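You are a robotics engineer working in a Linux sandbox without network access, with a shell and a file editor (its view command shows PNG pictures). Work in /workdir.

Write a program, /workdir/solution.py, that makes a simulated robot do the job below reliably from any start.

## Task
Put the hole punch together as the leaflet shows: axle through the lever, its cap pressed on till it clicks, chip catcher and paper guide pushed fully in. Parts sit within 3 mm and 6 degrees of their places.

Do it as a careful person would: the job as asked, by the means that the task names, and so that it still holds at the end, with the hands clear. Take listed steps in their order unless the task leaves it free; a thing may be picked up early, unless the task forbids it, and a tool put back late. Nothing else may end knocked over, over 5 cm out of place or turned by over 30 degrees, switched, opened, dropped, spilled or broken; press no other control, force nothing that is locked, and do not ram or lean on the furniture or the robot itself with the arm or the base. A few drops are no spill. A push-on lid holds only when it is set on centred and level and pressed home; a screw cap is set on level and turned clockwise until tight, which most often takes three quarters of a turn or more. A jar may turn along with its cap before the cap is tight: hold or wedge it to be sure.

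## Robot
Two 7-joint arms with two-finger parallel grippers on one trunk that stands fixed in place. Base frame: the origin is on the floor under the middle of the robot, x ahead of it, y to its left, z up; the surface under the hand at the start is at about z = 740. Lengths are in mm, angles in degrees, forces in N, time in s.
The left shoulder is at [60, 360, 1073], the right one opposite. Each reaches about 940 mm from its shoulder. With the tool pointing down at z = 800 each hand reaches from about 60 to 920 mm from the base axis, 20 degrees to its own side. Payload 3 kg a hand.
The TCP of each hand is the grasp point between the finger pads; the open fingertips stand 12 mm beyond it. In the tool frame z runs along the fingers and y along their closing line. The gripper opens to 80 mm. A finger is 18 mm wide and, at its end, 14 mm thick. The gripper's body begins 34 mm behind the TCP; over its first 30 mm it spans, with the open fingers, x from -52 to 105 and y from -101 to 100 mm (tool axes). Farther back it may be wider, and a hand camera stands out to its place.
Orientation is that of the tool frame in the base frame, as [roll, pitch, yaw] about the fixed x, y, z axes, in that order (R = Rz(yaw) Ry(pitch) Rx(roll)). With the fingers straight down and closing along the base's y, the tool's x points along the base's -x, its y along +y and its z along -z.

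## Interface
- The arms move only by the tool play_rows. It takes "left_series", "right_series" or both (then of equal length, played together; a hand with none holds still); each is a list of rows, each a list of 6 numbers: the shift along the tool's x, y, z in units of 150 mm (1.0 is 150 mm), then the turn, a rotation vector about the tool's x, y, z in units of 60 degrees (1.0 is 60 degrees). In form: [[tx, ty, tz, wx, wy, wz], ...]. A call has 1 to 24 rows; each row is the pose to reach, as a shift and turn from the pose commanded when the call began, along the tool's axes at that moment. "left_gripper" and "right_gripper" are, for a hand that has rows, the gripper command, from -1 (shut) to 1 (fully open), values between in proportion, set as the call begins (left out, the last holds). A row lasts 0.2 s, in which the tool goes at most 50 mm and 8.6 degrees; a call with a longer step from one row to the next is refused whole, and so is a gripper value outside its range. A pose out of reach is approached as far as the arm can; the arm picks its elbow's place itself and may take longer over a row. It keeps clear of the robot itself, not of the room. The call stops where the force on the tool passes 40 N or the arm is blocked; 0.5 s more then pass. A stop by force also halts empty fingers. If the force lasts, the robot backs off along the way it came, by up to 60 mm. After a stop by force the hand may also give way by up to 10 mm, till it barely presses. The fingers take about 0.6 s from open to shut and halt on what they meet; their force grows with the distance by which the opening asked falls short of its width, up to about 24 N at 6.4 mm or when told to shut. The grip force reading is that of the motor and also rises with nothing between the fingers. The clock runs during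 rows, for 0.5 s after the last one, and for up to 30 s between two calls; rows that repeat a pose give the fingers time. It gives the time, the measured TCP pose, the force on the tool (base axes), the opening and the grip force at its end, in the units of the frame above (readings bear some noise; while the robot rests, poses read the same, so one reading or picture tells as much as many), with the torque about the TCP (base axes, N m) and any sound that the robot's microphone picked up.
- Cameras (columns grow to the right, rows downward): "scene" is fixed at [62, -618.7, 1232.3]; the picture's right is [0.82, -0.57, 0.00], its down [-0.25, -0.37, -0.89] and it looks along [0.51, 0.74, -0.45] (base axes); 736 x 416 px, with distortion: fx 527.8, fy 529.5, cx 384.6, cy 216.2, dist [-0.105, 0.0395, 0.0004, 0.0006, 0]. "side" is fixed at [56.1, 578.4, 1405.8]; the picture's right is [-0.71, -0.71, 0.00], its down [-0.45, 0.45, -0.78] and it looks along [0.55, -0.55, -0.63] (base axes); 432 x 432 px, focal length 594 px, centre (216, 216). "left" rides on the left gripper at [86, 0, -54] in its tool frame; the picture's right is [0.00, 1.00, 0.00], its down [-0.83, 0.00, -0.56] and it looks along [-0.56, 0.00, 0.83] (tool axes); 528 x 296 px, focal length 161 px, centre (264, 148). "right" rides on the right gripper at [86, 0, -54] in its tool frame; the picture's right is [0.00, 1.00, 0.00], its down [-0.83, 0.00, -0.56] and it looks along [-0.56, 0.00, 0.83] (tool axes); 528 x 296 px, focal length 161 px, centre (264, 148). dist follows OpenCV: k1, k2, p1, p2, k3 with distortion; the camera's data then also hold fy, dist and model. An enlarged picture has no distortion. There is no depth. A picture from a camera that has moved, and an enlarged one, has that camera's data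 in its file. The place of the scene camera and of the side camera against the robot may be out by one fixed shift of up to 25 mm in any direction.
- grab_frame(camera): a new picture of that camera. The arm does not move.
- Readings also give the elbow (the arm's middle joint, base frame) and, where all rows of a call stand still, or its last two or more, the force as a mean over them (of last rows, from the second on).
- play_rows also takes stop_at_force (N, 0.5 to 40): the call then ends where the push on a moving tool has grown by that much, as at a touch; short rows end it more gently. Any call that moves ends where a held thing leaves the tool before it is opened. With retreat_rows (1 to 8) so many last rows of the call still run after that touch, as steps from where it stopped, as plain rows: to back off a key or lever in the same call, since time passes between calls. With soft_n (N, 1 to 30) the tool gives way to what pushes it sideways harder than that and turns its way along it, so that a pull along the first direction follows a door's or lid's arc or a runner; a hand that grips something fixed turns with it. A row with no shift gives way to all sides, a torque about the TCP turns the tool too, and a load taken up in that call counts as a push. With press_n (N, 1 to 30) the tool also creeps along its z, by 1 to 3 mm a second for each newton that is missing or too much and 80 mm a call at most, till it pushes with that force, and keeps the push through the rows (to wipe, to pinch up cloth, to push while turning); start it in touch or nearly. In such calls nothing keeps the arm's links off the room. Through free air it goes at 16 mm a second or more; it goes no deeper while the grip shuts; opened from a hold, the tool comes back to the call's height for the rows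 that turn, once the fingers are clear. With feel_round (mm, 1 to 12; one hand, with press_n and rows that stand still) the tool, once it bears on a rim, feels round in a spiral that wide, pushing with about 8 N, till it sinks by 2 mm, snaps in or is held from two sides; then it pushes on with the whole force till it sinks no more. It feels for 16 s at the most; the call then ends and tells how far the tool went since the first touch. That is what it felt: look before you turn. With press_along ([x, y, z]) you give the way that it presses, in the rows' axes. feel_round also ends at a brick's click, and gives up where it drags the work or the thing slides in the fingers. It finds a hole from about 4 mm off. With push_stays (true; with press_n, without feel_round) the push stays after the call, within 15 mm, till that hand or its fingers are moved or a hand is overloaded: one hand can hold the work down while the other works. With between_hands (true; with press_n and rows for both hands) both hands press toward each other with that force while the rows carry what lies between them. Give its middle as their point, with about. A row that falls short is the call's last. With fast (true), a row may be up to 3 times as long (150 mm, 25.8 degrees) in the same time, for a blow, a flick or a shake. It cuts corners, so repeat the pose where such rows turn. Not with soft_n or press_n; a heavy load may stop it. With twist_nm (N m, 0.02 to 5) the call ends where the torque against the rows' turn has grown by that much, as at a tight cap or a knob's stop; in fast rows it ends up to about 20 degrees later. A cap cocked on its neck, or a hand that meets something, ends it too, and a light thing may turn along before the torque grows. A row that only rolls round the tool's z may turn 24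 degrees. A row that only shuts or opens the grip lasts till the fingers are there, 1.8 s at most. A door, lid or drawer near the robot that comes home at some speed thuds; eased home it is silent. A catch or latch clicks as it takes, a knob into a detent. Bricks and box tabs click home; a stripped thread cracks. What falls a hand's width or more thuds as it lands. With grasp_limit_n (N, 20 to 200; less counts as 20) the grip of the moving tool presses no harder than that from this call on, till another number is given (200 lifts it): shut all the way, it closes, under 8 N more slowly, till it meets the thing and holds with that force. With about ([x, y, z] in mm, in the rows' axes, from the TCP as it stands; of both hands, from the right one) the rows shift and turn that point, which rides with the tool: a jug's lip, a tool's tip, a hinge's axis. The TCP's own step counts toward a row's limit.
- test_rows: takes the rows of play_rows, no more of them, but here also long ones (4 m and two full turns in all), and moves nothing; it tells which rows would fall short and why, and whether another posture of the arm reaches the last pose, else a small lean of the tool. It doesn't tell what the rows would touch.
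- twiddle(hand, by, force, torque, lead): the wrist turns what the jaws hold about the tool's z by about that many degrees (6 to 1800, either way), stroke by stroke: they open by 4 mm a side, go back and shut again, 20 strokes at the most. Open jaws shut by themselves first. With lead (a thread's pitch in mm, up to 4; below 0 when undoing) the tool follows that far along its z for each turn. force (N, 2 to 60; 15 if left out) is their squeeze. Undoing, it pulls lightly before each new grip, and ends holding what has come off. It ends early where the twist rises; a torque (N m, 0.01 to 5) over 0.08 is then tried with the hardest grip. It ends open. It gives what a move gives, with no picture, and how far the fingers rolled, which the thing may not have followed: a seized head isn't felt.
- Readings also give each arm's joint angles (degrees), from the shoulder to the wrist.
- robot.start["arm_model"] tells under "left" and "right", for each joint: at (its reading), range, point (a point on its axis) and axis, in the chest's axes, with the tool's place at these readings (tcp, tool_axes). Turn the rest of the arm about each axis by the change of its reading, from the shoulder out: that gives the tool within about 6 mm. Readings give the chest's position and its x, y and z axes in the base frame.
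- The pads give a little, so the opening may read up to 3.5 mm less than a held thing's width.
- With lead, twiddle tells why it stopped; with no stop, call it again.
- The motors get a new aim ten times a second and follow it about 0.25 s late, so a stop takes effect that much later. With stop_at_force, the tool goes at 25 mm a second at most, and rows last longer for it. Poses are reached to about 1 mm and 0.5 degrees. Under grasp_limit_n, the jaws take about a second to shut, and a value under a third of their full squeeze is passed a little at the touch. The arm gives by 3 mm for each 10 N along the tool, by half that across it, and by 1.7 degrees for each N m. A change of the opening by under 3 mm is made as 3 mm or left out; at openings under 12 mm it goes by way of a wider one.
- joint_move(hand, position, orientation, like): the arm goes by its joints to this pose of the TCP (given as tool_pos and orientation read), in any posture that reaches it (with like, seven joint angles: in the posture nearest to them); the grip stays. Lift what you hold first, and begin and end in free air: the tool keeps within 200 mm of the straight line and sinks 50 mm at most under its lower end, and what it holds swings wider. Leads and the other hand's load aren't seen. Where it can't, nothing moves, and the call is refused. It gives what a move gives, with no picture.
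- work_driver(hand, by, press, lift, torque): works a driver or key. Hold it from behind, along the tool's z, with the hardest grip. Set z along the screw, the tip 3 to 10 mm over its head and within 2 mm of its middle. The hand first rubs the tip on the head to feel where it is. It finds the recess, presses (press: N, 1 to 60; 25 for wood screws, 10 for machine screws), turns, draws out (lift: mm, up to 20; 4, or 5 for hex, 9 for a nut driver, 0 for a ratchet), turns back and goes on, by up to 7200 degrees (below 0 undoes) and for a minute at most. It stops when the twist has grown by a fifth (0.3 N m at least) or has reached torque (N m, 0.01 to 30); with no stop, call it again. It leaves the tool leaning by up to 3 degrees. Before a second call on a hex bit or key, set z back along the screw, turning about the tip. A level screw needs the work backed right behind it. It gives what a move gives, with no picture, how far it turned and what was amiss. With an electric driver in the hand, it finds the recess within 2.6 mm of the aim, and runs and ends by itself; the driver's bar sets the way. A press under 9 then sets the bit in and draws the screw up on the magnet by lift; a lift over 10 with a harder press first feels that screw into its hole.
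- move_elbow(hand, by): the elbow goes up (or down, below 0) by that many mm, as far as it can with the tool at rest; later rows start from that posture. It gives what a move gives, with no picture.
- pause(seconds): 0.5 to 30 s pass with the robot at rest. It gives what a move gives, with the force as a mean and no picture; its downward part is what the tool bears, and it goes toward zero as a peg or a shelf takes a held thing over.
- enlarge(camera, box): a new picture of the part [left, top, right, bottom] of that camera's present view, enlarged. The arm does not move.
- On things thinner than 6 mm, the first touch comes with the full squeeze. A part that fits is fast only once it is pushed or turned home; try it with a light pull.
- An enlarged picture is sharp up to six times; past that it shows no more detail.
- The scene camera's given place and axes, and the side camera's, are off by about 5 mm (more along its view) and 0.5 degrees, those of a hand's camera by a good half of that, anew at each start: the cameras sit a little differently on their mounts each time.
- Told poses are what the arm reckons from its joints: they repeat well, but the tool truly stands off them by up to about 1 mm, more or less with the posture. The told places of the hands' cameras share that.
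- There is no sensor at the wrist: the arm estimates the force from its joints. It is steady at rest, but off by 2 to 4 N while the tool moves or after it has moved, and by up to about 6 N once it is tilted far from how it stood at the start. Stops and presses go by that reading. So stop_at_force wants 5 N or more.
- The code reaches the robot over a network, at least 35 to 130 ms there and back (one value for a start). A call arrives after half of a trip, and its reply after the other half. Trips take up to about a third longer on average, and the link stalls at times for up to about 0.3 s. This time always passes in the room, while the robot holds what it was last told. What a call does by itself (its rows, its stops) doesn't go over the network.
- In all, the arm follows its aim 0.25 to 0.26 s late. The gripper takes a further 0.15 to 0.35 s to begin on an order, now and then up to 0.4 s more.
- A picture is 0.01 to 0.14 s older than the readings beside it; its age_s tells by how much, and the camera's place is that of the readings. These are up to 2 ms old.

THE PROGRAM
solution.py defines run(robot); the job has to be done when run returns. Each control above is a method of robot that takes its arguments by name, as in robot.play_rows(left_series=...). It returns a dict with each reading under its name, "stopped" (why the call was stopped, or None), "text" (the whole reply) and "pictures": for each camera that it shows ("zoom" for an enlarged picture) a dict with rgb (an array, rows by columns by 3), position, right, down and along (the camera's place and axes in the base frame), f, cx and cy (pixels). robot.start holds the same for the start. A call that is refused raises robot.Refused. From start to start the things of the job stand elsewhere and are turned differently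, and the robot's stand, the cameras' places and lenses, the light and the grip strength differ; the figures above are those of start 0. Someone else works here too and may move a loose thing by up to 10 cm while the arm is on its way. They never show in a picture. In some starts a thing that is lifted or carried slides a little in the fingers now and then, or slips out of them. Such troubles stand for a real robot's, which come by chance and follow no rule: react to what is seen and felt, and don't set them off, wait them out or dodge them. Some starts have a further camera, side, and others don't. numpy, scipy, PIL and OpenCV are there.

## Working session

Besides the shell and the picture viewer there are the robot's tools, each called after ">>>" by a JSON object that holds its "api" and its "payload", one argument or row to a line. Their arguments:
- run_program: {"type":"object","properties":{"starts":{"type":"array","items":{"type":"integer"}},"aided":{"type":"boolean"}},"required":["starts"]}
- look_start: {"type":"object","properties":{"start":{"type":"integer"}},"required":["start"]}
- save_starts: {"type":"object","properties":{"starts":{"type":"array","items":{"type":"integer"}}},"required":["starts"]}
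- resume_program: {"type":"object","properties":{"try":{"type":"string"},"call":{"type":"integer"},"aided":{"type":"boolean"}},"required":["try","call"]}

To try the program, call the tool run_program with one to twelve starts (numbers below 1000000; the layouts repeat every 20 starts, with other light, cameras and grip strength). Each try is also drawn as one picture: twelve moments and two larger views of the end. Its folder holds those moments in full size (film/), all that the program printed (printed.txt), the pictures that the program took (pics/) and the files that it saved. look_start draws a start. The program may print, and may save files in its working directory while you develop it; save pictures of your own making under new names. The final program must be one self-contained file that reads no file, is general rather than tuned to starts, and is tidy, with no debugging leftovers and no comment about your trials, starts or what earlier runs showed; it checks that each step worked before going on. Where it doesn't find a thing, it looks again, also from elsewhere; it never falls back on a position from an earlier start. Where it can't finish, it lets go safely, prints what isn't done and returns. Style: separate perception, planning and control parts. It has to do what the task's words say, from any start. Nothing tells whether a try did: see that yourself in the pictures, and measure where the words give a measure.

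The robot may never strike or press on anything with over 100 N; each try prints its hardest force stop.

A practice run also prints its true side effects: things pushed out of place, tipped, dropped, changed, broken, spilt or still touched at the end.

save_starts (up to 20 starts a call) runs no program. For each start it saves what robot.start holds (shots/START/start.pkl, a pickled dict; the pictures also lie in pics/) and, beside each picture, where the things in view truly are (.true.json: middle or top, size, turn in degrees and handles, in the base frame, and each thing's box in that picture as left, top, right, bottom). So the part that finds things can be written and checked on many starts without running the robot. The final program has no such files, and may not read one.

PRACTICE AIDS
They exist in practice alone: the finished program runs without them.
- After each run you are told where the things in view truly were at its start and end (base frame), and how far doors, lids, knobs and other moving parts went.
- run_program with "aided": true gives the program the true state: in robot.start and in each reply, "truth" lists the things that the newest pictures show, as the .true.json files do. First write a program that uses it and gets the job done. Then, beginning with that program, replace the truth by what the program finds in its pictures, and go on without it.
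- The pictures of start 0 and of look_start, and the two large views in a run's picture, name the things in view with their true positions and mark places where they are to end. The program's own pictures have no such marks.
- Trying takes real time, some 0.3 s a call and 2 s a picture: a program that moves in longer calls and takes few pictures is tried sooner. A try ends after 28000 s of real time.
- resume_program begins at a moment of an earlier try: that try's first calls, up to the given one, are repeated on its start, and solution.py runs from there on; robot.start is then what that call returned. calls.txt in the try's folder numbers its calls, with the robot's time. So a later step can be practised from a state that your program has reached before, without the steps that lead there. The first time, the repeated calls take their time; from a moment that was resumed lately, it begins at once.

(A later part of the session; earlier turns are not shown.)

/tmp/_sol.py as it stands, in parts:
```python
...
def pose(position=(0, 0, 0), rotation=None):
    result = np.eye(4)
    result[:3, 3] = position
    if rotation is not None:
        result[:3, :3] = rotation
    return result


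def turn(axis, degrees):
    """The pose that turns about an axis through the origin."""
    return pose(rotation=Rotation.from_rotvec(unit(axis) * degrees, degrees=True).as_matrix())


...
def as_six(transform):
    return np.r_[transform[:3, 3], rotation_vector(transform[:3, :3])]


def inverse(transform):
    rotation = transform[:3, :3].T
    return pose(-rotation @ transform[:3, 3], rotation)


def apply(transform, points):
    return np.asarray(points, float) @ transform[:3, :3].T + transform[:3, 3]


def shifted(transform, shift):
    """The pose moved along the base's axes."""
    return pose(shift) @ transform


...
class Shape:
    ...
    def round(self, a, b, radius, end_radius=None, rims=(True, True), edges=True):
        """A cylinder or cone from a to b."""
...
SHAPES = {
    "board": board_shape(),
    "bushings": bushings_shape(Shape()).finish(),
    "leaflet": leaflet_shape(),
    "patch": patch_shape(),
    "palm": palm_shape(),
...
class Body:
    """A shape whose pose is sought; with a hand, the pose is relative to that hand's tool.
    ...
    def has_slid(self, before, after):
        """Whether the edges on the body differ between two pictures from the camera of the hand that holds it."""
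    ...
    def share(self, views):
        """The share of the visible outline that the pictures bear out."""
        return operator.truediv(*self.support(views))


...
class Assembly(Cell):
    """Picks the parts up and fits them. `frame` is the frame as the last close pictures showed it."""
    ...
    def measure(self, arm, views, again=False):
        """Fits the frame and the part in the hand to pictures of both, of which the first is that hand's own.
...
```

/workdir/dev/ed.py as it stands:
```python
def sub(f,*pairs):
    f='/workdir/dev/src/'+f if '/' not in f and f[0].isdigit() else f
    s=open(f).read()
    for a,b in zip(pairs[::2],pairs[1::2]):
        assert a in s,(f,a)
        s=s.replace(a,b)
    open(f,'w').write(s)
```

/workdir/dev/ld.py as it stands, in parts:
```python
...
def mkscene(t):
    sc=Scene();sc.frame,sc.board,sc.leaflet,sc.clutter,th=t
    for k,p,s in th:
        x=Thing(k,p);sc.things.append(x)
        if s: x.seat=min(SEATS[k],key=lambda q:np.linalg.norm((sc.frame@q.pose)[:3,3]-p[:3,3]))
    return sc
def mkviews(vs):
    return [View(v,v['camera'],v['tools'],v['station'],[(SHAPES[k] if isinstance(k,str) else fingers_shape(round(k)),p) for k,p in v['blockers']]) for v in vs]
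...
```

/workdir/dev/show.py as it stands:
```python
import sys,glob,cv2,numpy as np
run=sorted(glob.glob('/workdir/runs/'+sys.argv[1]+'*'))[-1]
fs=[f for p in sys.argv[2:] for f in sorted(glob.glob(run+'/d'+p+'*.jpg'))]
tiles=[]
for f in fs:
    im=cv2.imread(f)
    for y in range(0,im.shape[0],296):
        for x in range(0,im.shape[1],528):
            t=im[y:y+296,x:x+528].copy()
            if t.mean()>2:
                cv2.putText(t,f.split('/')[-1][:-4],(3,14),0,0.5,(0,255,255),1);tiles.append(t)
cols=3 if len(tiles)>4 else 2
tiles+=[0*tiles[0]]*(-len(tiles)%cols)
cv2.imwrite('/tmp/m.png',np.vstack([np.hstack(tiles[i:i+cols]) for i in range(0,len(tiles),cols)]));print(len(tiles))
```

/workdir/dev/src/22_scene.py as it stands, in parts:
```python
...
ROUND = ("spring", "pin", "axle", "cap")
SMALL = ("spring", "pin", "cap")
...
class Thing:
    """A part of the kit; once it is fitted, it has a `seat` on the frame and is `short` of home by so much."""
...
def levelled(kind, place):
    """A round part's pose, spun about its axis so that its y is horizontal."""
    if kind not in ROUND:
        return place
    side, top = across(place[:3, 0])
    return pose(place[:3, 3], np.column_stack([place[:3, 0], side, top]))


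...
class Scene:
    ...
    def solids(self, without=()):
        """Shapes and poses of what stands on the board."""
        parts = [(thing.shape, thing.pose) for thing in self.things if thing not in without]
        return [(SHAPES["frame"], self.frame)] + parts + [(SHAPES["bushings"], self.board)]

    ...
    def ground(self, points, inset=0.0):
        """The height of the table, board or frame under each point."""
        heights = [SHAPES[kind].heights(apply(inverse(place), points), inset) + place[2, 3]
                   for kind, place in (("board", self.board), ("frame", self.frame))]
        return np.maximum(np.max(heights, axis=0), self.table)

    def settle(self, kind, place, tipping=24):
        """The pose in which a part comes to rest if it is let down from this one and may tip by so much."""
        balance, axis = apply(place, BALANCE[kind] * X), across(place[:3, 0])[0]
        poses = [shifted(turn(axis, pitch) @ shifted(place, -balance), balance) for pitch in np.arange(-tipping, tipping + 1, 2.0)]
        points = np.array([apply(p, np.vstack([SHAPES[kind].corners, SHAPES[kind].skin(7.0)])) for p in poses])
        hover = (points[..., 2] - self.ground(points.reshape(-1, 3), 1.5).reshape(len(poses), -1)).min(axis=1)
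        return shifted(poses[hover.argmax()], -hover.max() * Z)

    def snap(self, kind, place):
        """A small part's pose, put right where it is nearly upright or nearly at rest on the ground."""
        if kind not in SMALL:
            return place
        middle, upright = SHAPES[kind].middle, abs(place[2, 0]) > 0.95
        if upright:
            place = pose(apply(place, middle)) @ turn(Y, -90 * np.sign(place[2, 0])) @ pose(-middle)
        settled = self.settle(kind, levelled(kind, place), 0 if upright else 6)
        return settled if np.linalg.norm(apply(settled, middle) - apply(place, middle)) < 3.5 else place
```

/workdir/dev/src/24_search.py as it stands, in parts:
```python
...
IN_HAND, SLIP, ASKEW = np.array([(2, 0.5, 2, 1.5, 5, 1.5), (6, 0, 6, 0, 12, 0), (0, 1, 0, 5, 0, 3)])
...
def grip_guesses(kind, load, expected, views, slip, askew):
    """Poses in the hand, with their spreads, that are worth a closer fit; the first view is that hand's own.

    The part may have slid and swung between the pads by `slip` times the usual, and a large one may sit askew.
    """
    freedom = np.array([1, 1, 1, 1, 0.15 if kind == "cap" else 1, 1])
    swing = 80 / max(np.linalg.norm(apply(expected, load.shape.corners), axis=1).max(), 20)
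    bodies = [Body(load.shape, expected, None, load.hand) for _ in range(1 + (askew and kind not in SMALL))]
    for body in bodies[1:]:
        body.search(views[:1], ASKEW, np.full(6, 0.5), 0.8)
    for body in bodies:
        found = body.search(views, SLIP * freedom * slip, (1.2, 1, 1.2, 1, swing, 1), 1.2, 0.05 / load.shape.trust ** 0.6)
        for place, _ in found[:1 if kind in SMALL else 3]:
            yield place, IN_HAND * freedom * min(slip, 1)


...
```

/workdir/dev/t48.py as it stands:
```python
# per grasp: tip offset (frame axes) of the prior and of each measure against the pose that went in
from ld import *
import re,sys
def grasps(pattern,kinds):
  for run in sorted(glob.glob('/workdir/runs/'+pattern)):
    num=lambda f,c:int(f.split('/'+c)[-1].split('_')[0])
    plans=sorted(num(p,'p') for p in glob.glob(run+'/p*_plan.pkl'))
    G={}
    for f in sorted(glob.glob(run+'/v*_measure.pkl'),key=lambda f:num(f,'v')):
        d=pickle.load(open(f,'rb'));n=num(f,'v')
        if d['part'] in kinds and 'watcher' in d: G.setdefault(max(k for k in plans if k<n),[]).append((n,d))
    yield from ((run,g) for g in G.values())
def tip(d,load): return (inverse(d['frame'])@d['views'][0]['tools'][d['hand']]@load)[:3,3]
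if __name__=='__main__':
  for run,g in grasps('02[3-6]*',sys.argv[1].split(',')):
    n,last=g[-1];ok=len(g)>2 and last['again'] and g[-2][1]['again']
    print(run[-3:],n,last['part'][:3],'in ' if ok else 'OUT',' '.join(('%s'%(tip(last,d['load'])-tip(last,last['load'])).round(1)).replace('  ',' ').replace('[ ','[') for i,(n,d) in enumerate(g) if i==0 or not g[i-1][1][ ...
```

```bash
cd /workdir/dev; sed -n 47,62p /workdir/runs/026_start153/trace.txt | cut -c1-260 | grep -v face; python3 show.py 026_start153 095 100 
```

```text
[125|571] survey [731.11  36.3  747.82   0.     0.    -0.05] lever[777 223 762] 0.52 catcher[ 537 -206  758] 0.49 guide[563 252 760] 0.45 axle[ 806 -140  766] 0.41 pin[ 644 -149  754] 0.48 pin[571 107 750] 0.46 cap[ 680 -218  762] 0.43 spring[562  56 747] 0.38
[131|605]   share frame 0.46 1773 [729.68  35.44 748.1   -0.09  -0.01  -0.11]
[131|605]   share spring 0.48 255 [744.48  -4.33 792.84  -0.15 -90.05  -0.03]
[131|605] examine spring short 0.0 share 0.48 [0. 0. 0. 0. 0. 0.]
[138|628]   call left {'hand': 'left', 'by': 300} stopped: None ['left hand out of reach, approached as far as the arm can: row 1'] [595.7  54.9 837.6] F [-0.8 -0.4 -2.4] Fo [-0.3 -0.7 -0.7] w 79.8
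[138|628]    angles [   9.6   45.6   20.8   87.1   -2.1   74.4 -151. ] [-22.3 -23.7  12.6 136.5  -3.9  79.1 -35. ] gap 398
[138|628]   elbow left [ -12.   58.   51.   86.  -28.   79. -136.] q[  10   46   21   87   -2   74 -151] d[12 -9  5] gap 398
[139|632] inspect spring True [557.31  55.28 746.68] axis [ 1.   -0.03 -0.  ] share 0.26
[139|642] plan spring right 2.8 [549  56 756] lean22@-2 yaw-2 -> [736  78 810] lean68@-18 yaw162 g[18.  0.  9.] short 0
[144|660]   share spring 0.30 83 [571.92  55.81 746.67   0.1   -0.   177.98]
[148|664]   reach left [ 0.34 -0.17 -0.58 -0.15  0.04 -0.11] F [ 0.  -1.2 -1.1]
[149|665]   shut right 12.5 44.2
4
```

View /tmp/m.png

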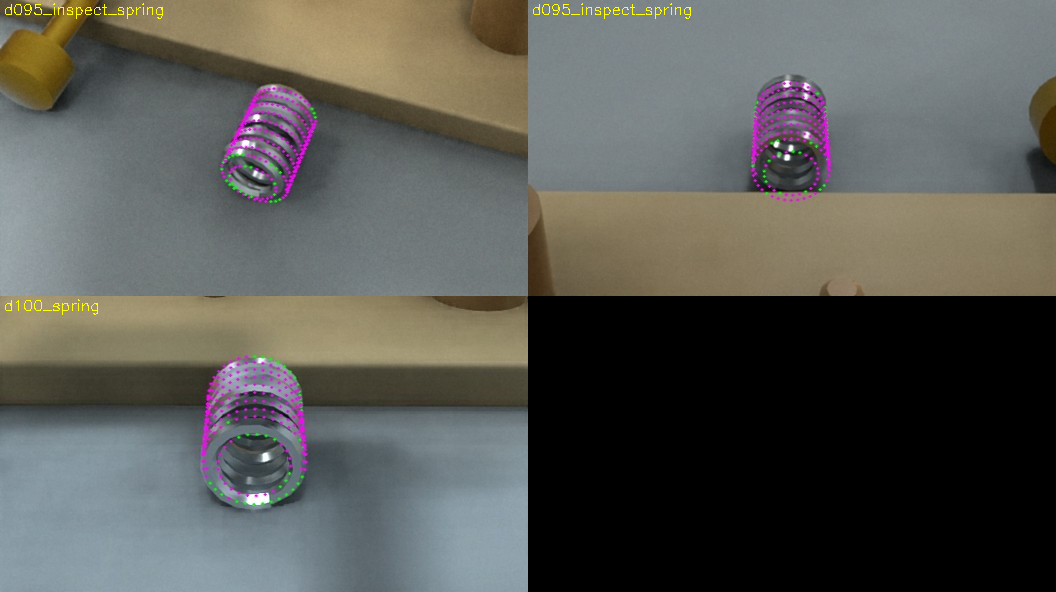

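```bash
cd /workdir/dev; cat src/00_geometry.py | sed -n 1,110p; cat rs.py mk.py; cat mock.py | head -70
```

```text
"""Assembles a two-hole punch with two arms.

The file has five parts: geometry, shapes, perception, planning and control, followed by the job's steps.
Lengths are in mm and angles in degrees; a pose is a 4 x 4 matrix.
"""
import contextlib
import copy
import dataclasses
import functools
import itertools
import operator

import cv2
import numpy as np
from scipy.spatial.transform import Rotation

# ======================================================================================================================
# Geometry
# ======================================================================================================================

X, Y, Z = np.eye(3)


def unit(v):
    v = np.asarray(v, float)
    return v / np.maximum(np.linalg.norm(v, axis=-1, keepdims=True), 1e-12)


def pose(position=(0, 0, 0), rotation=None):
    result = np.eye(4)
    result[:3, 3] = position
    if rotation is not None:
        result[:3, :3] = rotation
    return result


def turn(axis, degrees):
    """The pose that turns about an axis through the origin."""
    return pose(rotation=Rotation.from_rotvec(unit(axis) * degrees, degrees=True).as_matrix())


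def nudge(six):
    """The pose given by a shift and a rotation vector."""
    return pose(six[:3], Rotation.from_rotvec(np.array(six[3:], float), degrees=True).as_matrix())


def rotation_vector(rotation):
    return Rotation.from_matrix(rotation).as_rotvec(degrees=True)


def as_six(transform):
    return np.r_[transform[:3, 3], rotation_vector(transform[:3, :3])]


def inverse(transform):
    rotation = transform[:3, :3].T
    return pose(-rotation @ transform[:3, 3], rotation)


def apply(transform, points):
    return np.asarray(points, float) @ transform[:3, :3].T + transform[:3, 3]


def shifted(transform, shift):
    """The pose moved along the base's axes."""
    return pose(shift) @ transform


def gap(a, b):
    """Distance and angle between two poses."""
    six = as_six(inverse(a) @ b)
    return np.linalg.norm(six[:3]), np.linalg.norm(six[3:])


def angle_between(a, b):
    return np.degrees(np.arccos(np.clip(unit(a) @ unit(b), -1, 1)))


def across(axis):
    """Two unit vectors that make a right-handed frame with the axis."""
    first = unit(np.cross(Z if abs(unit(axis)[2]) < 0.9 else Y, axis))
    return first, np.cross(unit(axis), first)


def along(position, axis):
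    """A pose whose z is the given axis."""
    return pose(position, np.column_stack([*across(axis), unit(axis)]))


def hand_pose(position, yaw=0.0, tilt=0.0):
    """A tool pose: straight down, tilted away from the camera's side, then turned about the vertical."""
    return pose(position) @ turn(Z, yaw) @ turn(Y, 180 - tilt)


def lean_and_yaw(tool):
    """Splits a tool's rotation into a lean from straight down (a rotation vector) and a turn about the vertical."""
    lean = unit(np.cross(-Z, tool[:3, 2])) * angle_between(-Z, tool[:3, 2])
    forward = -nudge(np.r_[0, 0, 0, -lean])[:3, :3] @ tool[:3, 0]
    return lean, np.degrees(np.arctan2(forward[1], forward[0]))


def between(start, end, step=40.0, degrees=7.5):
    """Poses along the straight way from start (left out) to end."""
    six = as_six(inverse(start) @ end)
    count = max(1, int(np.ceil(max(np.linalg.norm(six[:3]) / step, np.linalg.norm(six[3:]) / degrees))))
    return [start @ nudge(six * i / count) for i in range(1, count + 1)]

# python3 rs.py RUN CHECKPOINT [code] -> debug solution that resumes from a checkpoint; prints the call to resume at
import sys,pickle,build,glob,base64,zlib
run=glob.glob('/workdir/runs/'+sys.argv[1])[0]
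f=glob.glob(run+'/c'+sys.argv[2]+'*.pkl')[0];c=pickle.load(open(f,'rb'));n=int(sys.argv[2])
calls=[l.split() for l in open(run+'/calls.txt')]
c['call']=max(int(l[0]) for l in calls if l[0].isdigit() and int(l[0])<=n and l[3] in('play_rows','joint_move'));c['quick']=True
open('/tmp/setup.py','w').write('import base64,zlib\n_CHECK=pickle.loads(zlib.decompress(base64.b64decode(%r)))\n'%base64.b64encode(zlib.compress(pickle.dumps(c)))+'\n'.join(sys.argv[3:])+'\n')
open('../solution.py','w').write(build.text(['dbg.py','/tmp/setup.py']));print('resume',run.split('/')[-1],'at',c['call'])
# python3 mk.py 'START:code' ...  -> builds the debug solution with per-start setup code
import sys,pickle,build
L=['def _setup(robot):','    global STEPS, SETBACKS','    p = np.array(robot.start["left_tool_pos"])']
for a in sys.argv[1:]:
    s,code=a.split(':',1)
    p=pickle.load(open(f'../shots/{s}/start.pkl','rb'))['left_tool_pos']
    L.append(f'    if np.abs(p - {list(p)}).max() < 1.5: {code}')
open('/tmp/setup.py','w').write('\n'.join(L)+'\n')
open('../solution.py','w').write(build.text(['dbg.py','/tmp/setup.py']))
# dry run of control flow with an ideal robot and no perception: python3 mock.py SCENE [failat..]
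import sys,os,build,pickle
D='/tmp/mock'+sys.argv[1];os.makedirs(D,exist_ok=True)
S=int(sys.argv[1]);FAIL=list(map(int,sys.argv[2:]))
SC=pickle.load(open(f'scene{S}.pkl','rb'));ST=pickle.load(open(f'../shots/{S%20}/start.pkl','rb'))
src=build.text(['dbg.py']);os.chdir(D);open(D+'/sol.py','w').write(src);exec(compile(src,D+'/sol.py','exec'))
_draw=lambda *a:None;_keep=lambda *a,**k:None
class R:
    class Refused(Exception): pass
    def __init__(s):
        s.start=ST;s.st=dict(ST);s.k={h:Kinematics(ST,h) for h in('left','right')};s.n=0
    def T(s,h): return pose(s.st[h+'_tool_pos'],Rotation.from_euler('xyz',s.st[h+'_orientation'],degrees=True).as_matrix())
    def set(s,h,T):
        a,ok=s.k[h].solve(T[None],np.array(s.st[h+'_joint angles']),12)
        s.st[h+'_joint angles']=a[0];s.st[h+'_tool_pos']=T[:3,3];s.st[h+'_orientation']=Rotation.from_matrix(T[:3,:3]).as_euler('xyz',degrees=True)
    def play_rows(s,**k):
        s.n+=1
        for h in('left','right'):
            if h+'_series' in k:
                T=s.T(h);rows=np.array(k[h+'_series'])*np.repeat([150,60],3);P=[T]+[T@nudge(r) for r in rows]
                for a,b in zip(P,P[1:]):
                    d,g=gap(a,b)
                    if d>50 or g>8.6: raise s.Refused('step %.1f %.1f'%(d,g))
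                for p in P[1::3]+P[-1:]: s.set(h,p)
                if h+'_gripper' in k: s.st[h+'_gripper_width']=(k[h+'_gripper']+1)*40 or W[0]
        return dict(s.st,stopped='mock' if s.n in FAIL else None,text='')
    def move_elbow(s,**k): return dict(s.st,stopped=None,text='')
    def joint_move(s,hand,like,**k): s.st[hand+'_joint angles']=like;return dict(s.st,stopped=None,text='')
    def enlarge(s,camera,box):
        z=528/(box[2]-box[0]);return dict(pictures=dict(zoom=dict(rgb=np.random.randint(90,110,(296,528,3)),f=161*z,cx=(264-box[0])*z,cy=(148-box[1])*z)))
W=[0]
def survey(c):
    sc=c.scene
    if sc.board is None:
        sc.frame,sc.board,sc.leaflet,sc.clutter,th=SC;sc.things=[Thing(*t) for t in th];sc.first_frame=sc.frame
        for a in c.arms: c.follow(a,between(a.tool,hand_pose(sc.board[:3,3]+(-20,a.side*170,380),0,-21)))
Cell.survey=survey
def recognise(scene,thing,views): thing.share=.5;_LAST.update(raw=views);return thing
Body.search=lambda b,*a:[(b.pose,1)]
Body.choose=lambda b,v,p,bl,w:setattr(b,'pose',p[np.argmax(w)])
Body.support=lambda *a:(50,100)
right_way_round=lambda v,p,e:p
Body.has_slid=lambda *a:False
def refine(v,*a): _LAST.update(raw=v,views=None);return v
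_pick=Assembly.pick
def pick(c,t,p):
    W[0]=p.width-1;_pick(c,t,p);W[0]=0
Assembly.pick=pick
run(R())
print(''.join(l[:170].rstrip()+'\n' for l in open('trace.txt') if not any(k in l for k in('face','inspect','measure','shut','examine','  call','left_','right_','chest'))))
```

```bash
cd /workdir/dev; export OMP_NUM_THREADS=1 OPENBLAS_NUM_THREADS=1; python3 - <<'E'
from ed import sub
sub('22_scene.py',"""        poses = [shifted(turn(axis, pitch) @ shifted(place, -balance), balance) for pitch in np.arange(-tipping, tipping + 1, 2.0)]
""","""        pitches = np.unique(np.linspace(-tipping, tipping, 25))
        poses = [shifted(turn(axis, pitch) @ shifted(place, -balance), balance) for pitch in pitches]
""",'''        """A small part's pose, put right where it is nearly upright or nearly at rest on the ground."""
        if kind not in SMALL:
            return place
        middle, upright = SHAPES[kind].middle, abs(place[2, 0]) > 0.95
        if upright:
            place = pose(apply(place, middle)) @ turn(Y, -90 * np.sign(place[2, 0])) @ pose(-middle)
        settled = self.settle(kind, levelled(kind, place), 0 if upright else 6)
''','''        """A part's pose, put right where it is nearly upright or nearly at rest on the ground."""
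        middle, upright = SHAPES[kind].middle, abs(place[2, 0]) > 0.95
        if upright:
            place = pose(apply(place, middle)) @ turn(Y, -90 * np.sign(place[2, 0])) @ pose(-middle)
        settled = self.settle(kind, levelled(kind, place), 0 if upright else 6 if kind in SMALL else 2.4)
''')
E
cat > t51.py <<'E'
# effect of snapping on the prior tip error (against the pose that went in)
from t48 import *
for run,g in grasps('02[3-6]*',sys.argv[1].split(',')):
    n,last=g[-1];d=g[0][1];kind=d['part'];sc=mkscene(d['scene'])
    tool=d['last']['tools'][d['hand']];w=tool@d['load'];s=sc.snap(kind,w)
    pr=inverse(tool)@s
    print(run[-3:],n,kind[:3],'prior',(tip(last,d['load'])-tip(last,last['load'])).round(1),'snapped',(tip(last,pr)-tip(last,last['load'])).round(1),'z %.1f>%.1f'%(w[2,3],s[2,3]),'pitch %.2f>%.2f roll %.1f'%tuple(np.degrees([w[2,0],s[2,0],w[2,1]])), 'dpitch %.2f'%as_six(last['load']@inverse(pr))[4])
E
python3 t51.py axle; python3 t51.py catcher; python3 t51.py guide; python3 t51.py lever
```

```text
116 373 axl prior [ 0.  -2.2 -1.5] snapped [ 0.  -2.2 -2. ] z 765.9>765.4 pitch -0.30>-0.10 roll -0.2 dpitch -1.04
119 436 axl prior [-2.9  3.  -2.1] snapped [-2.9  3.  -2.6] z 765.8>765.4 pitch -0.15>-0.15 roll -0.0 dpitch 0.10
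120 444 axl prior [ 1.7 -0.4 15. ] snapped [ 1.7 -0.3 14.8] z 765.8>765.6 pitch -0.50>-0.10 roll -0.3 dpitch 6.32
122 375 axl prior [ 0.6 -0.1  0. ] snapped [ 0.6 -0.1  0.3] z 765.4>765.7 pitch -0.25>-0.05 roll -0.1 dpitch -0.11
121 421 axl prior [-0.2  1.  -1. ] snapped [-0.2  1.  -0.3] z 765.3>765.9 pitch 0.30>-0.10 roll 0.2 dpitch 0.63
123 397 axl prior [-1.1  0.2  1.4] snapped [-1.1  0.2 -0.5] z 767.0>765.1 pitch -0.55>-0.15 roll 0.1 dpitch 0.27
126 695 axl prior [ 1.  -0.5  0.8] snapped [ 1.  -0.5 -0.9] z 767.6>765.9 pitch -0.35>-0.15 roll 0.1 dpitch 0.14
134 421 axl prior [-0.7  0.1 -0.7] snapped [-0.7  0.1  0. ] z 765.7>766.4 pitch 0.05>-0.15 roll -0.1 dpitch 0.26
123 389 axl prior [ 0.8  2.3 -0.5] snapped [0.8 2.3 0.1] z 765.2>765.7 pitch 0.10>-0.10 roll -0.0 dpitch 0.05
128 483 axl prior [-0.3  2.6 -1.9] snapped [-0.3  2.6 -1.3] z 765.0>765.7 pitch -0.30>-0.10 roll -0.3 dpitch 0.13
154 420 axl prior [-0.6  4.7 -0.6] snapped [-0.6  4.7 -0.6] z 765.8>765.8 pitch -0.50>-0.10 roll -0.2 dpitch 0.12
145 405 axl prior [-0.1  4.4 -3.4] snapped [-0.1  4.4 -1.6] z 763.8>765.6 pitch 0.00>0.00 roll -0.2 dpitch 0.25
146 458 axl prior [-1.3  3.9 -4.4] snapped [-1.3  3.9 -3.8] z 765.2>765.8 pitch -0.65>-0.05 roll 0.0 dpitch -0.88
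146 562 axl prior [-0.7  2.4  2.2] snapped [-0.7  2.4  2.8] z 743.2>743.9 pitch 2.55>2.15 roll -0.4 dpitch 1.60
147 446 axl prior [-0.   1.1  2.4] snapped [-0.   1.2 -1.2] z 768.7>765.0 pitch -0.55>0.45 roll -0.3 dpitch -0.12
149 396 axl prior [-1.1  2.4 -2.8] snapped [-1.1  2.4 -1.8] z 764.8>765.7 pitch -0.30>-0.10 roll 0.1 dpitch 0.03
151 560 axl prior [ 0.1  4.5 -3.4] snapped [ 0.9  4.5 -0.8] z 763.1>765.9 pitch 0.10>-0.10 roll 17.9 dpitch 0.47
152 373 axl prior [-0.1  1.2 -0.9] snapped [-0.1  1.2 -0.8] z 765.4>765.5 pitch 0.00>0.00 roll 0.1 dpitch 0.13
153 432 axl prior [-0.9  4.8 -4.6] snapped [-0.9  4.8 -2.6] z 763.5>765.5 pitch -0.20>0.00 roll -0.4 dpitch 0.22
158 476 axl prior [-1.   0.8 -1.9] snapped [-1.   0.8  0.9] z 763.2>765.9 pitch 0.30>-0.10 roll 0.1 dpitch 0.36
116 483 cat prior [0. 0. 0.] snapped [-0.  0.  0.] z 740.3>740.3 pitch 0.40>0.40 roll -0.4 dpitch 0.00
116 613 cat prior [-0.  -0.7  1.4] snapped [-0.  -0.7 -0.5] z 742.4>740.4 pitch -0.60>0.20 roll -0.5 dpitch -0.21
119 543 cat prior [0.6 0.  0.8] snapped [ 0.5  0.  -1.2] z 742.3>740.3 pitch -1.10>0.30 roll 0.9 dpitch 0.66
122 519 cat prior [ -2.9  -4.5 -17.9] snapped [ -3.   -4.5 -18.3] z 748.8>748.5 pitch -0.41>-1.21 roll 6.5 dpitch 8.68
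121 526 cat prior [-1.1 -0.2 -0.8] snapped [-1.1 -0.2 -0.4] z 747.9>748.3 pitch 0.50>0.30 roll 1.0 dpitch 0.13
134 554 cat prior [ 0.7 -1.1 -0.2] snapped [ 0.7 -1.1 -0.5] z 740.9>740.6 pitch -0.00>0.20 roll 0.4 dpitch 0.58
123 555 cat prior [ 0.4 -1.4 -1.1] snapped [ 0.4 -1.4 -0.5] z 739.6>740.3 pitch 0.20>0.20 roll 1.1 dpitch -0.82
128 647 cat prior [ 0.8 -0.5  0.1] snapped [ 0.8 -0.5 -1.5] z 741.5>739.9 pitch -0.70>0.30 roll -0.2 dpitch -0.65
154 551 cat prior [-0.6  0.5  1.5] snapped [-0.6  0.5  0.3] z 741.3>740.1 pitch -0.10>0.30 roll 0.7 dpitch 0.27
145 534 cat prior [-0.  -0.9 -3.5] snapped [-0.1 -0.9 -4.3] z 740.9>740.0 pitch -0.30>0.30 roll -0.3 dpitch 1.19
145 612 cat prior [ 0.4 -0.3 -0.9] snapped [ 0.4 -0.3 -0.6] z 740.0>740.3 pitch 0.20>0.20 roll -0.9 dpitch 0.32
147 573 cat prior [-1.   0.9  1.2] snapped [-1.   0.9  0.2] z 741.4>740.4 pitch -0.40>0.20 roll -0.5 dpitch 0.05
149 503 cat prior [ 0.7 -1.5  1.3] snapped [ 0.7 -1.5  0.4] z 740.9>739.9 pitch -0.10>0.30 roll 0.3 dpitch 0.38
151 689 cat prior [ 0.3 -0.2 -2.2] snapped [ 0.3 -0.2 -2.6] z 748.3>748.0 pitch -0.20>0.40 roll 0.8 dpitch 1.48
152 518 cat prior [-0.2  0.6  0.3] snapped [-0.2  0.5 -1.5] z 741.6>739.8 pitch -0.10>0.30 roll 0.2 dpitch 0.69
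153 591 cat prior [-0.1  0.9 -0.1] snapped [-0.2  0.9 -2. ] z 752.0>750.1 pitch -4.99>-4.20 roll -0.7 dpitch -0.81
158 584 cat prior [-0.5  0.6  6.1] snapped [-0.5  0.6  5.5] z 740.8>740.2 pitch -0.10>0.30 roll -0.5 dpitch -2.08
116 701 gui prior [-0.1  0.   3.4] snapped [-0.1 -0.   1.1] z 750.1>747.9 pitch -0.00>0.40 roll -0.2 dpitch -0.35
119 633 gui prior [ 0.8 -2.3 -0.4] snapped [ 0.8 -2.3 -1.3] z 748.6>747.6 pitch -0.30>0.50 roll 0.5 dpitch -0.12
122 614 gui prior [ 0.  -1.5  9.5] snapped [ 0.  -1.4 11.1] z 746.7>748.2 pitch 0.69>-0.11 roll 1.4 dpitch -4.62
121 640 gui prior [ 0.3 -2.1 -1.4] snapped [ 0.3 -2.1 -1.5] z 740.1>740.0 pitch -0.30>0.30 roll -0.2 dpitch -0.30
123 668 gui prior [-0.8 -1.1  0.4] snapped [-0.8 -1.1 -0.7] z 741.0>739.9 pitch -0.50>0.30 roll 0.6 dpitch -0.30
128 758 gui prior [ 0.3  0.8 -1.1] snapped [ 0.3  0.8 -2.1] z 740.9>739.9 pitch -0.30>0.30 roll 0.7 dpitch -0.48
154 668 gui prior [ 0.3 -2.4 -0.8] snapped [ 0.3 -2.4 -1.4] z 740.5>740.0 pitch -0.30>0.30 roll -0.2 dpitch -0.38
145 739 gui prior [-0.1  0.3  0. ] snapped [-0.1  0.3  0. ] z 748.0>748.0 pitch 0.10>0.30 roll -0.7 dpitch -0.35
147 661 gui prior [-0.3  2.6  1.5] snapped [-0.3  2.6  0.7] z 749.1>748.2 pitch -0.10>0.30 roll -0.7 dpitch -0.58
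149 589 gui prior [-0.3 -2.6 -1.4] snapped [-0.4 -2.6 -4.4] z 747.4>744.4 pitch -0.10>2.30 roll -0.9 dpitch -2.11
151 780 gui prior [-0.1 -1.2 -1.1] snapped [-0.1 -1.2 -1.3] z 748.0>747.8 pitch 0.10>0.30 roll -0.1 dpitch -0.04
152 632 gui prior [ 0.3 -0.9  0.5] snapped [ 0.3 -0.9 -0.1] z 750.6>750.1 pitch -4.30>-3.90 roll -0.1 dpitch -0.22
153 678 gui prior [0.7 0.7 0.2] snapped [ 0.4  0.6 -1. ] z 742.2>741.0 pitch 4.09>4.09 roll -12.8 dpitch 0.16
158 699 gui prior [ 0. -1. -1.] snapped [ 0.  -1.  -0.5] z 739.7>740.2 pitch 0.30>0.30 roll -1.3 dpitch 0.13
116 319 lev prior [-0.2  0.2  0.2] snapped [-0.2  0.2 -0.3] z 761.4>760.8 pitch 0.40>-2.00 roll 0.2 dpitch 1.73
119 387 lev prior [-1.2 -0.2  0.3] snapped [-1.2 -0.2  0.1] z 760.8>760.7 pitch 0.00>-1.40 roll 0.3 dpitch 1.54
120 345 lev prior [-0.4 -0.3 -0.8] snapped [-0.5 -0.3 -0.2] z 759.5>760.1 pitch 0.30>-1.30 roll -0.0 dpitch 1.34
122 325 lev prior [-1.2 -0.4 -0. ] snapped [-1.2 -0.4 -0.1] z 760.8>760.7 pitch 0.10>-1.50 roll 0.5 dpitch 1.33
121 368 lev prior [-1.3  0.4 -0.4] snapped [-1.3  0.4  0. ] z 760.1>760.5 pitch 0.30>-1.30 roll -0.2 dpitch 1.18
123 348 lev prior [1.3 0.3 0.3] snapped [ 1.2  0.3 -0.8] z 763.2>762.1 pitch -11.72>-10.15 roll -0.1 dpitch -0.96
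126 643 lev prior [-0.4  0.1 -1.1] snapped [-0.4  0.1 -0.9] z 760.5>760.7 pitch -0.20>-2.60 roll -0.2 dpitch 1.61
134 369 lev prior [0.4 0.8 0.5] snapped [0.4 0.8 1.1] z 760.1>760.7 pitch 0.00>-1.20 roll -0.0 dpitch 1.68
123 340 lev prior [ 0.5 -0.7  0.6] snapped [ 0.5 -0.7 -0.2] z 762.8>762.0 pitch -11.42>-10.05 roll -0.1 dpitch -1.07
128 429 lev prior [-0.  -0.1 -0.3] snapped [-0.2 -0.   0.2] z 763.3>763.8 pitch -7.07>-9.45 roll -2.2 dpitch 2.08
154 349 lev prior [-0.4 -0.1 -0.6] snapped [-0.4 -0.1 -0.4] z 760.5>760.6 pitch 0.10>-1.50 roll 0.3 dpitch 1.25
145 351 lev prior [ 0.  -0.6 -0.1] snapped [ 0.  -0.6  0.3] z 762.4>762.8 pitch -11.03>-11.62 roll 0.6 dpitch 0.73
146 375 lev prior [-0.5 -0.4 -0.4] snapped [-0.5 -0.4  0.1] z 760.3>760.8 pitch 0.40>-1.60 roll 0.5 dpitch 1.69
147 397 lev prior [ 0.4  0.  -0.5] snapped [ 0.4  0.  -0.4] z 760.9>761.0 pitch -0.10>-2.50 roll -0.3 dpitch 2.14
149 342 lev prior [-0.3 -0.1 -0.2] snapped [-0.4 -0.1 -0.9] z 762.9>762.1 pitch -11.23>-10.64 roll 0.1 dpitch -0.43
151 508 lev prior [-0.  -0.1 -1.2] snapped [ 0.2 -0.1 -0.7] z 761.7>762.2 pitch -11.03>-9.65 roll -0.4 dpitch 1.76
152 321 lev prior [ 1.4 -0.1 -2.2] snapped [ 1.4 -0.1 -1. ] z 759.1>760.3 pitch 0.10>-1.30 roll -0.2 dpitch 0.94
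153 380 lev prior [ 0.5 -0.8  0.7] snapped [ 0.5 -0.8  0.6] z 762.2>762.2 pitch -9.75>-8.96 roll 0.5 dpitch -1.02
158 406 lev prior [0.8 0.7 2.6] snapped [0.7 0.7 2.6] z 762.6>762.6 pitch -11.23>-11.81 roll 0.2 dpitch 3.47
```

```bash
cd /workdir/dev; export OMP_NUM_THREADS=1 OPENBLAS_NUM_THREADS=1; python3 - <<'E'
from ed import sub
sub('22_scene.py','''        """A part's pose, put right where it is nearly upright or nearly at rest on the ground."""
''','''        """A round part's pose, put right where it is nearly upright or nearly at rest on the ground."""
        if kind not in ROUND:
            return place
''')
sub('24_search.py','''    freedom = np.array([1, 1, 1, 1, 0.15 if kind == "cap" else 1, 1])
''','''    freedom = np.array([1, 1, 1, 1, 0.15 if kind == "cap" else 1 if kind in SMALL else min(slip, 1) ** 1.5, 1])
''')
E
cat > t52.py <<'E'
# replay first measures with the snapped prior; tip against the pose that went in
from t48 import *
import types,time
def replay(d,n,prior):
    kind=d['part'];c=Assembly.__new__(Assembly);load=Body(SHAPES[kind],prior,IN_HAND,d['hand']);c.sightings=[]
    vs=mkviews(d['views']);sc=mkscene(d['scene']);c.scene=sc;c.frame=Body(SHAPES['frame'],d['frame'],None)
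    for v in vs:
        v.blockers=[(s,p) for s,p in v.blockers if not any(s is q and np.allclose(p,r) for q,r in sc.solids())]+sc.solids()
        if v.station==d['trusted']: v.station=d['trusted']
    arm=types.SimpleNamespace(load=load,station=d['trusted'])
    c.carried=(Thing(kind,np.eye(4)),types.SimpleNamespace(contact=np.array([apply(inverse(d['load']),np.zeros(3))])))
    c.last_sight=mkviews([d['last']])[0];c.watcher=None
    slid=load.has_slid(c.last_sight,vs[0])
    try: c.measure(arm,vs,False)
    except Setback as e: print('SETBACK',e)
    return c,load,slid
if __name__=='__main__':
  for run,g in grasps(sys.argv[2] if len(sys.argv)>2 else '02[3-6]*',sys.argv[1].split(',')):
    n,last=g[-1];n0,d=g[0];kind=d['part'];sc=mkscene(d['scene'])
    tool=d['last']['tools'][d['hand']];pr=inverse(tool)@sc.snap(kind,tool@d['load'])
    c,load,slid=replay(d,n0,pr);ref=tip(last,last['load'])
    ok=len(g)>2 and last['again'] and g[-2][1]['again']
    print(run[-3:],n0,kind[:3],'in ' if ok else 'OUT','slid' if slid else '    ','prior',(tip(last,pr)-ref).round(1),'was',(tip(last,g[min(1,len(g)-1)][1]['load'])-ref).round(1),'now',(tip(last,load.pose)-ref).round(1),'d',as_six(load.pose@inverse(pr)).round(1),'%.2f'%load.share(c.sightings),flush=True)
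E
(python3 t52.py axle > /tmp/a.txt &  python3 t52.py catcher > /tmp/c.txt; wait); cat /tmp/a.txt /tmp/c.txt
```

```text
116 355 axl in       prior [ 0.  -2.2 -2. ] was [ 0.1 -3.8 -0.1] now [ 0.1 -3.5  1. ] d [ 1.3 -0.  -1.7  0.  -0.5  0. ] 0.40
119 423 axl in       prior [-2.9  3.  -2.6] was [0. 0. 0.] now [-0.   0.7  0. ] d [ 1.8 -0.5 -3.3 -4.5  0.1  2. ] 0.35
120 382 axl OUT      prior [ 1.7 -0.3 14.8] was [ 0.1 -0.9 14.9] now [ 0.3 -0.7 15.5] d [ 0.3  0.1 -1.4  0.   0.3 -0.5] 0.36
122 359 axl in       prior [ 0.6 -0.1  0.3] was [-0. -0.  0.] now [0.  0.7 0.1] d [ 0.5  0.1  0.7  0.1  0.  -0.2] 0.33
121 403 axl in       prior [-0.2  1.  -0.3] was [0. 0. 0.] now [-0.2  1.1  0.2] d [-0.1  0.4 -1.9  5.   0.5  0.1] 0.29
123 381 axl in       prior [-1.1  0.2 -0.5] was [ 0. -0. -0.] now [-0.1  0.3 -0.3] d [-0.2 -0.9 -0.4 -2.5  0.1  0.7] 0.33
126 677 axl in       prior [ 1.  -0.5 -0.9] was [-0. -0. -0.] now [ 0.   0.6 -0.2] d [-1.5 -0.  -1.3 -0.   0.3 -0.4] 0.27
134 404 axl in       prior [-0.7  0.1  0. ] was [ 0. -0. -0.] now [ 0.1  0.1 -1.8] d [ 0.3 -0.7  1.8 -2.4  0.   0.6] 0.24
123 371 axl in       prior [0.8 2.3 0.1] was [-0. -0. -0.] now [ 0.1 -0.  -0.1] d [ 2.3 -0.  -0.3 -0.   0.2 -0.3] 0.32
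128 465 axl in       prior [-0.3  2.6 -1.3] was [ 0.  -0.  -0.1] now [ 0.  -0.  -0.1] d [ 2.6  0.  -1.6  0.5  0.2  0.1] 0.41
154 383 axl in       prior [-0.6  4.7 -0.6] was [-0.   1.2  4.9] now [-0.2  0.6  0.6] d [ 4.1  0.  -2.4  0.   0.5  0.2] 0.31
145 387 axl in       prior [-0.1  4.4 -1.6] was [ 0.  0. -0.] now [ 0.   0.1 -0.2] d [ 4.3  0.1 -2.  -3.5  0.2  0.1] 0.32
146 408 axl OUT      prior [-1.3  3.9 -3.8] was [-1.1 -1.9 -5.7] now [-1.2 -0.6 -5.2] d [ 3.8 -0.1 -2.6  0.   1.2  0. ] 0.35
146 522 axl in       prior [-0.7  2.4  2.8] was [-0.6  1.4  6.2] now [-0.6  0.9  3.2] d [ 1.2 -0.4 -1.5 -1.5  0.3  0.3] 0.30
147 433 axl in       prior [-0.   1.2 -1.2] was [-0.  0.  0.] now [ 0.  -0.1  0. ] d [ 1.  -0.1 -1.2  0.1 -0.1 -0. ] 0.30
149 378 axl in       prior [-1.1  2.4 -1.8] was [ 0. -0. -0.] now [0.2 0.  0.1] d [ 2.3 -0.  -1.9 -1.5 -0.   0.5] 0.35
151 542 axl in       prior [ 0.9  4.5 -0.8] was [ 0.  0. -0.] now [-0.1 -0.3 -0.4] d [ 4.7  0.4 -1.1 -0.2  0.3 -0.2] 0.30
152 355 axl in       prior [-0.1  1.2 -0.8] was [ 0.  0. -0.] now [ 0.  -0.3  0.2] d [ 1.5 -0.1 -1.4  0.   0.2  0. ] 0.28
153 414 axl in       prior [-0.9  4.8 -2.6] was [ 0. -0.  0.] now [-0.3  1.5  0.1] d [ 3.3 -0.1 -2.6 -0.  -0.   0.2] 0.34
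158 438 axl in       prior [-1.   0.8  0.9] was [-0.2 -1.7  4.5] now [-0.5 -1.9  4.1] d [ 2.7 -0.  -1.4  2.  -0.7  0.2] 0.24
116 483 cat OUT slid prior [-0.  0.  0.] was [0. 0. 0.] now [-0.4 -2.7 24. ] d [ 4.3 -0.2 -3.3 -0.3 -9.6 -0.2] 0.17
116 577 cat in       prior [-0.  -0.7  1.4] was [ 0.1 -0.9  0. ] now [-0.   0.5  0.6] d [-1.3  0.1  0.4  1.2  0.2 -0.1] 0.36
119 525 cat in       prior [0.6 0.  0.8] was [-0.  -0.  -0.2] now [-0.  -0.  -0.2] d [ 0.6 -0.  -0.6  0.3 -0.8 -0.1] 0.39
122 477 cat in       prior [ -2.9  -4.5 -17.9] was [ -2.   -2.5 -12.9] now [  1.1  -3.  -14.7] d [-0.8  0.1  1.9 -4.2  2.4 -1. ] 0.37
121 508 cat in       prior [-1.1 -0.2 -0.8] was [ 0.  -0.  -0.1] now [ 0.1 -0.  -0.1] d [ 0.2 -0.1 -0.1 -0.2  0.3  0.6] 0.36
134 536 cat in       prior [ 0.7 -1.1 -0.2] was [ 0. -0. -0.] now [ 0. -0. -0.] d [ 0.5  0.   1.   0.5  0.4 -0. ] 0.34
123 537 cat in       prior [ 0.4 -1.4 -1.1] was [0.  0.  0.3] now [ 0.3 -1.7 -0.7] d [ 0.3 -0.  -0.3  0.1 -0.  -0.1] 0.34
128 581 cat in       prior [ 0.8 -0.5  0.1] was [-1.3  0.3 -0.2] now [-1.4 -0.7 -0.2] d [ 0.2 -0.   0.1  1.   0.1 -1.1] 0.36
154 510 cat in       prior [-0.6  0.5  1.5] was [-0.1  0.5  1. ] now [-0.1  0.5  0.8] d [-0.3 -0.   0.5  0.4 -0.1  0.6] 0.35
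145 495 cat OUT      prior [-0.  -0.9 -3.5] was [-0.4  0.2  2.7] now [-0.4  0.2  2.7] d [ 3.9 -0.3 -4.6 -0.6  0.1 -0.6] 0.35
145 594 cat in       prior [ 0.4 -0.3 -0.9] was [0.  0.  0.1] now [-0.   0.1 -0. ] d [ 0.6  0.  -0.4 -0.9  0.1 -1. ] 0.35
147 536 cat in       prior [-1.   0.9  1.2] was [-0.   2.3  1.5] now [-0.   2.3  1.5] d [-1.6 -0.4 -1.1  0.5  0.4  0.2] 0.30
149 485 cat in       prior [ 0.7 -1.5  1.3] was [-0.  0.  0.] now [-0.9 -2.  -1.9] d [-1.   0.1  1.3  1.1 -0.8 -0. ] 0.33
151 649 cat in       prior [ 0.3 -0.2 -2.2] was [ 0.5 -0.9 -4.3] now [-0.  -0.3 -1.3] d [ 0.4 -0.  -0.9 -0.3 -0.  -0.4] 0.33
152 502 cat in       prior [-0.2  0.6  0.3] was [-0.  -0.  -0.1] now [ 0.  -0.1  0.5] d [-1.  -0.   0.2 -0.4  0.4 -0.2] 0.36
153 549 cat in       prior [-0.1  0.9 -0.1] was [-0.1  1.  -0.3] now [-0.2  1.  -0.2] d [-0.1  0.  -0.1  1.5  0.1 -0.2] 0.36
158 566 cat in  slid prior [-0.5  0.6  6.1] was [-0.  -0.  -0.1] now [-0.1 -0.1 -0. ] d [-0.8 -0.   1.  -0.4 -2.1 -0.1] 0.35
```

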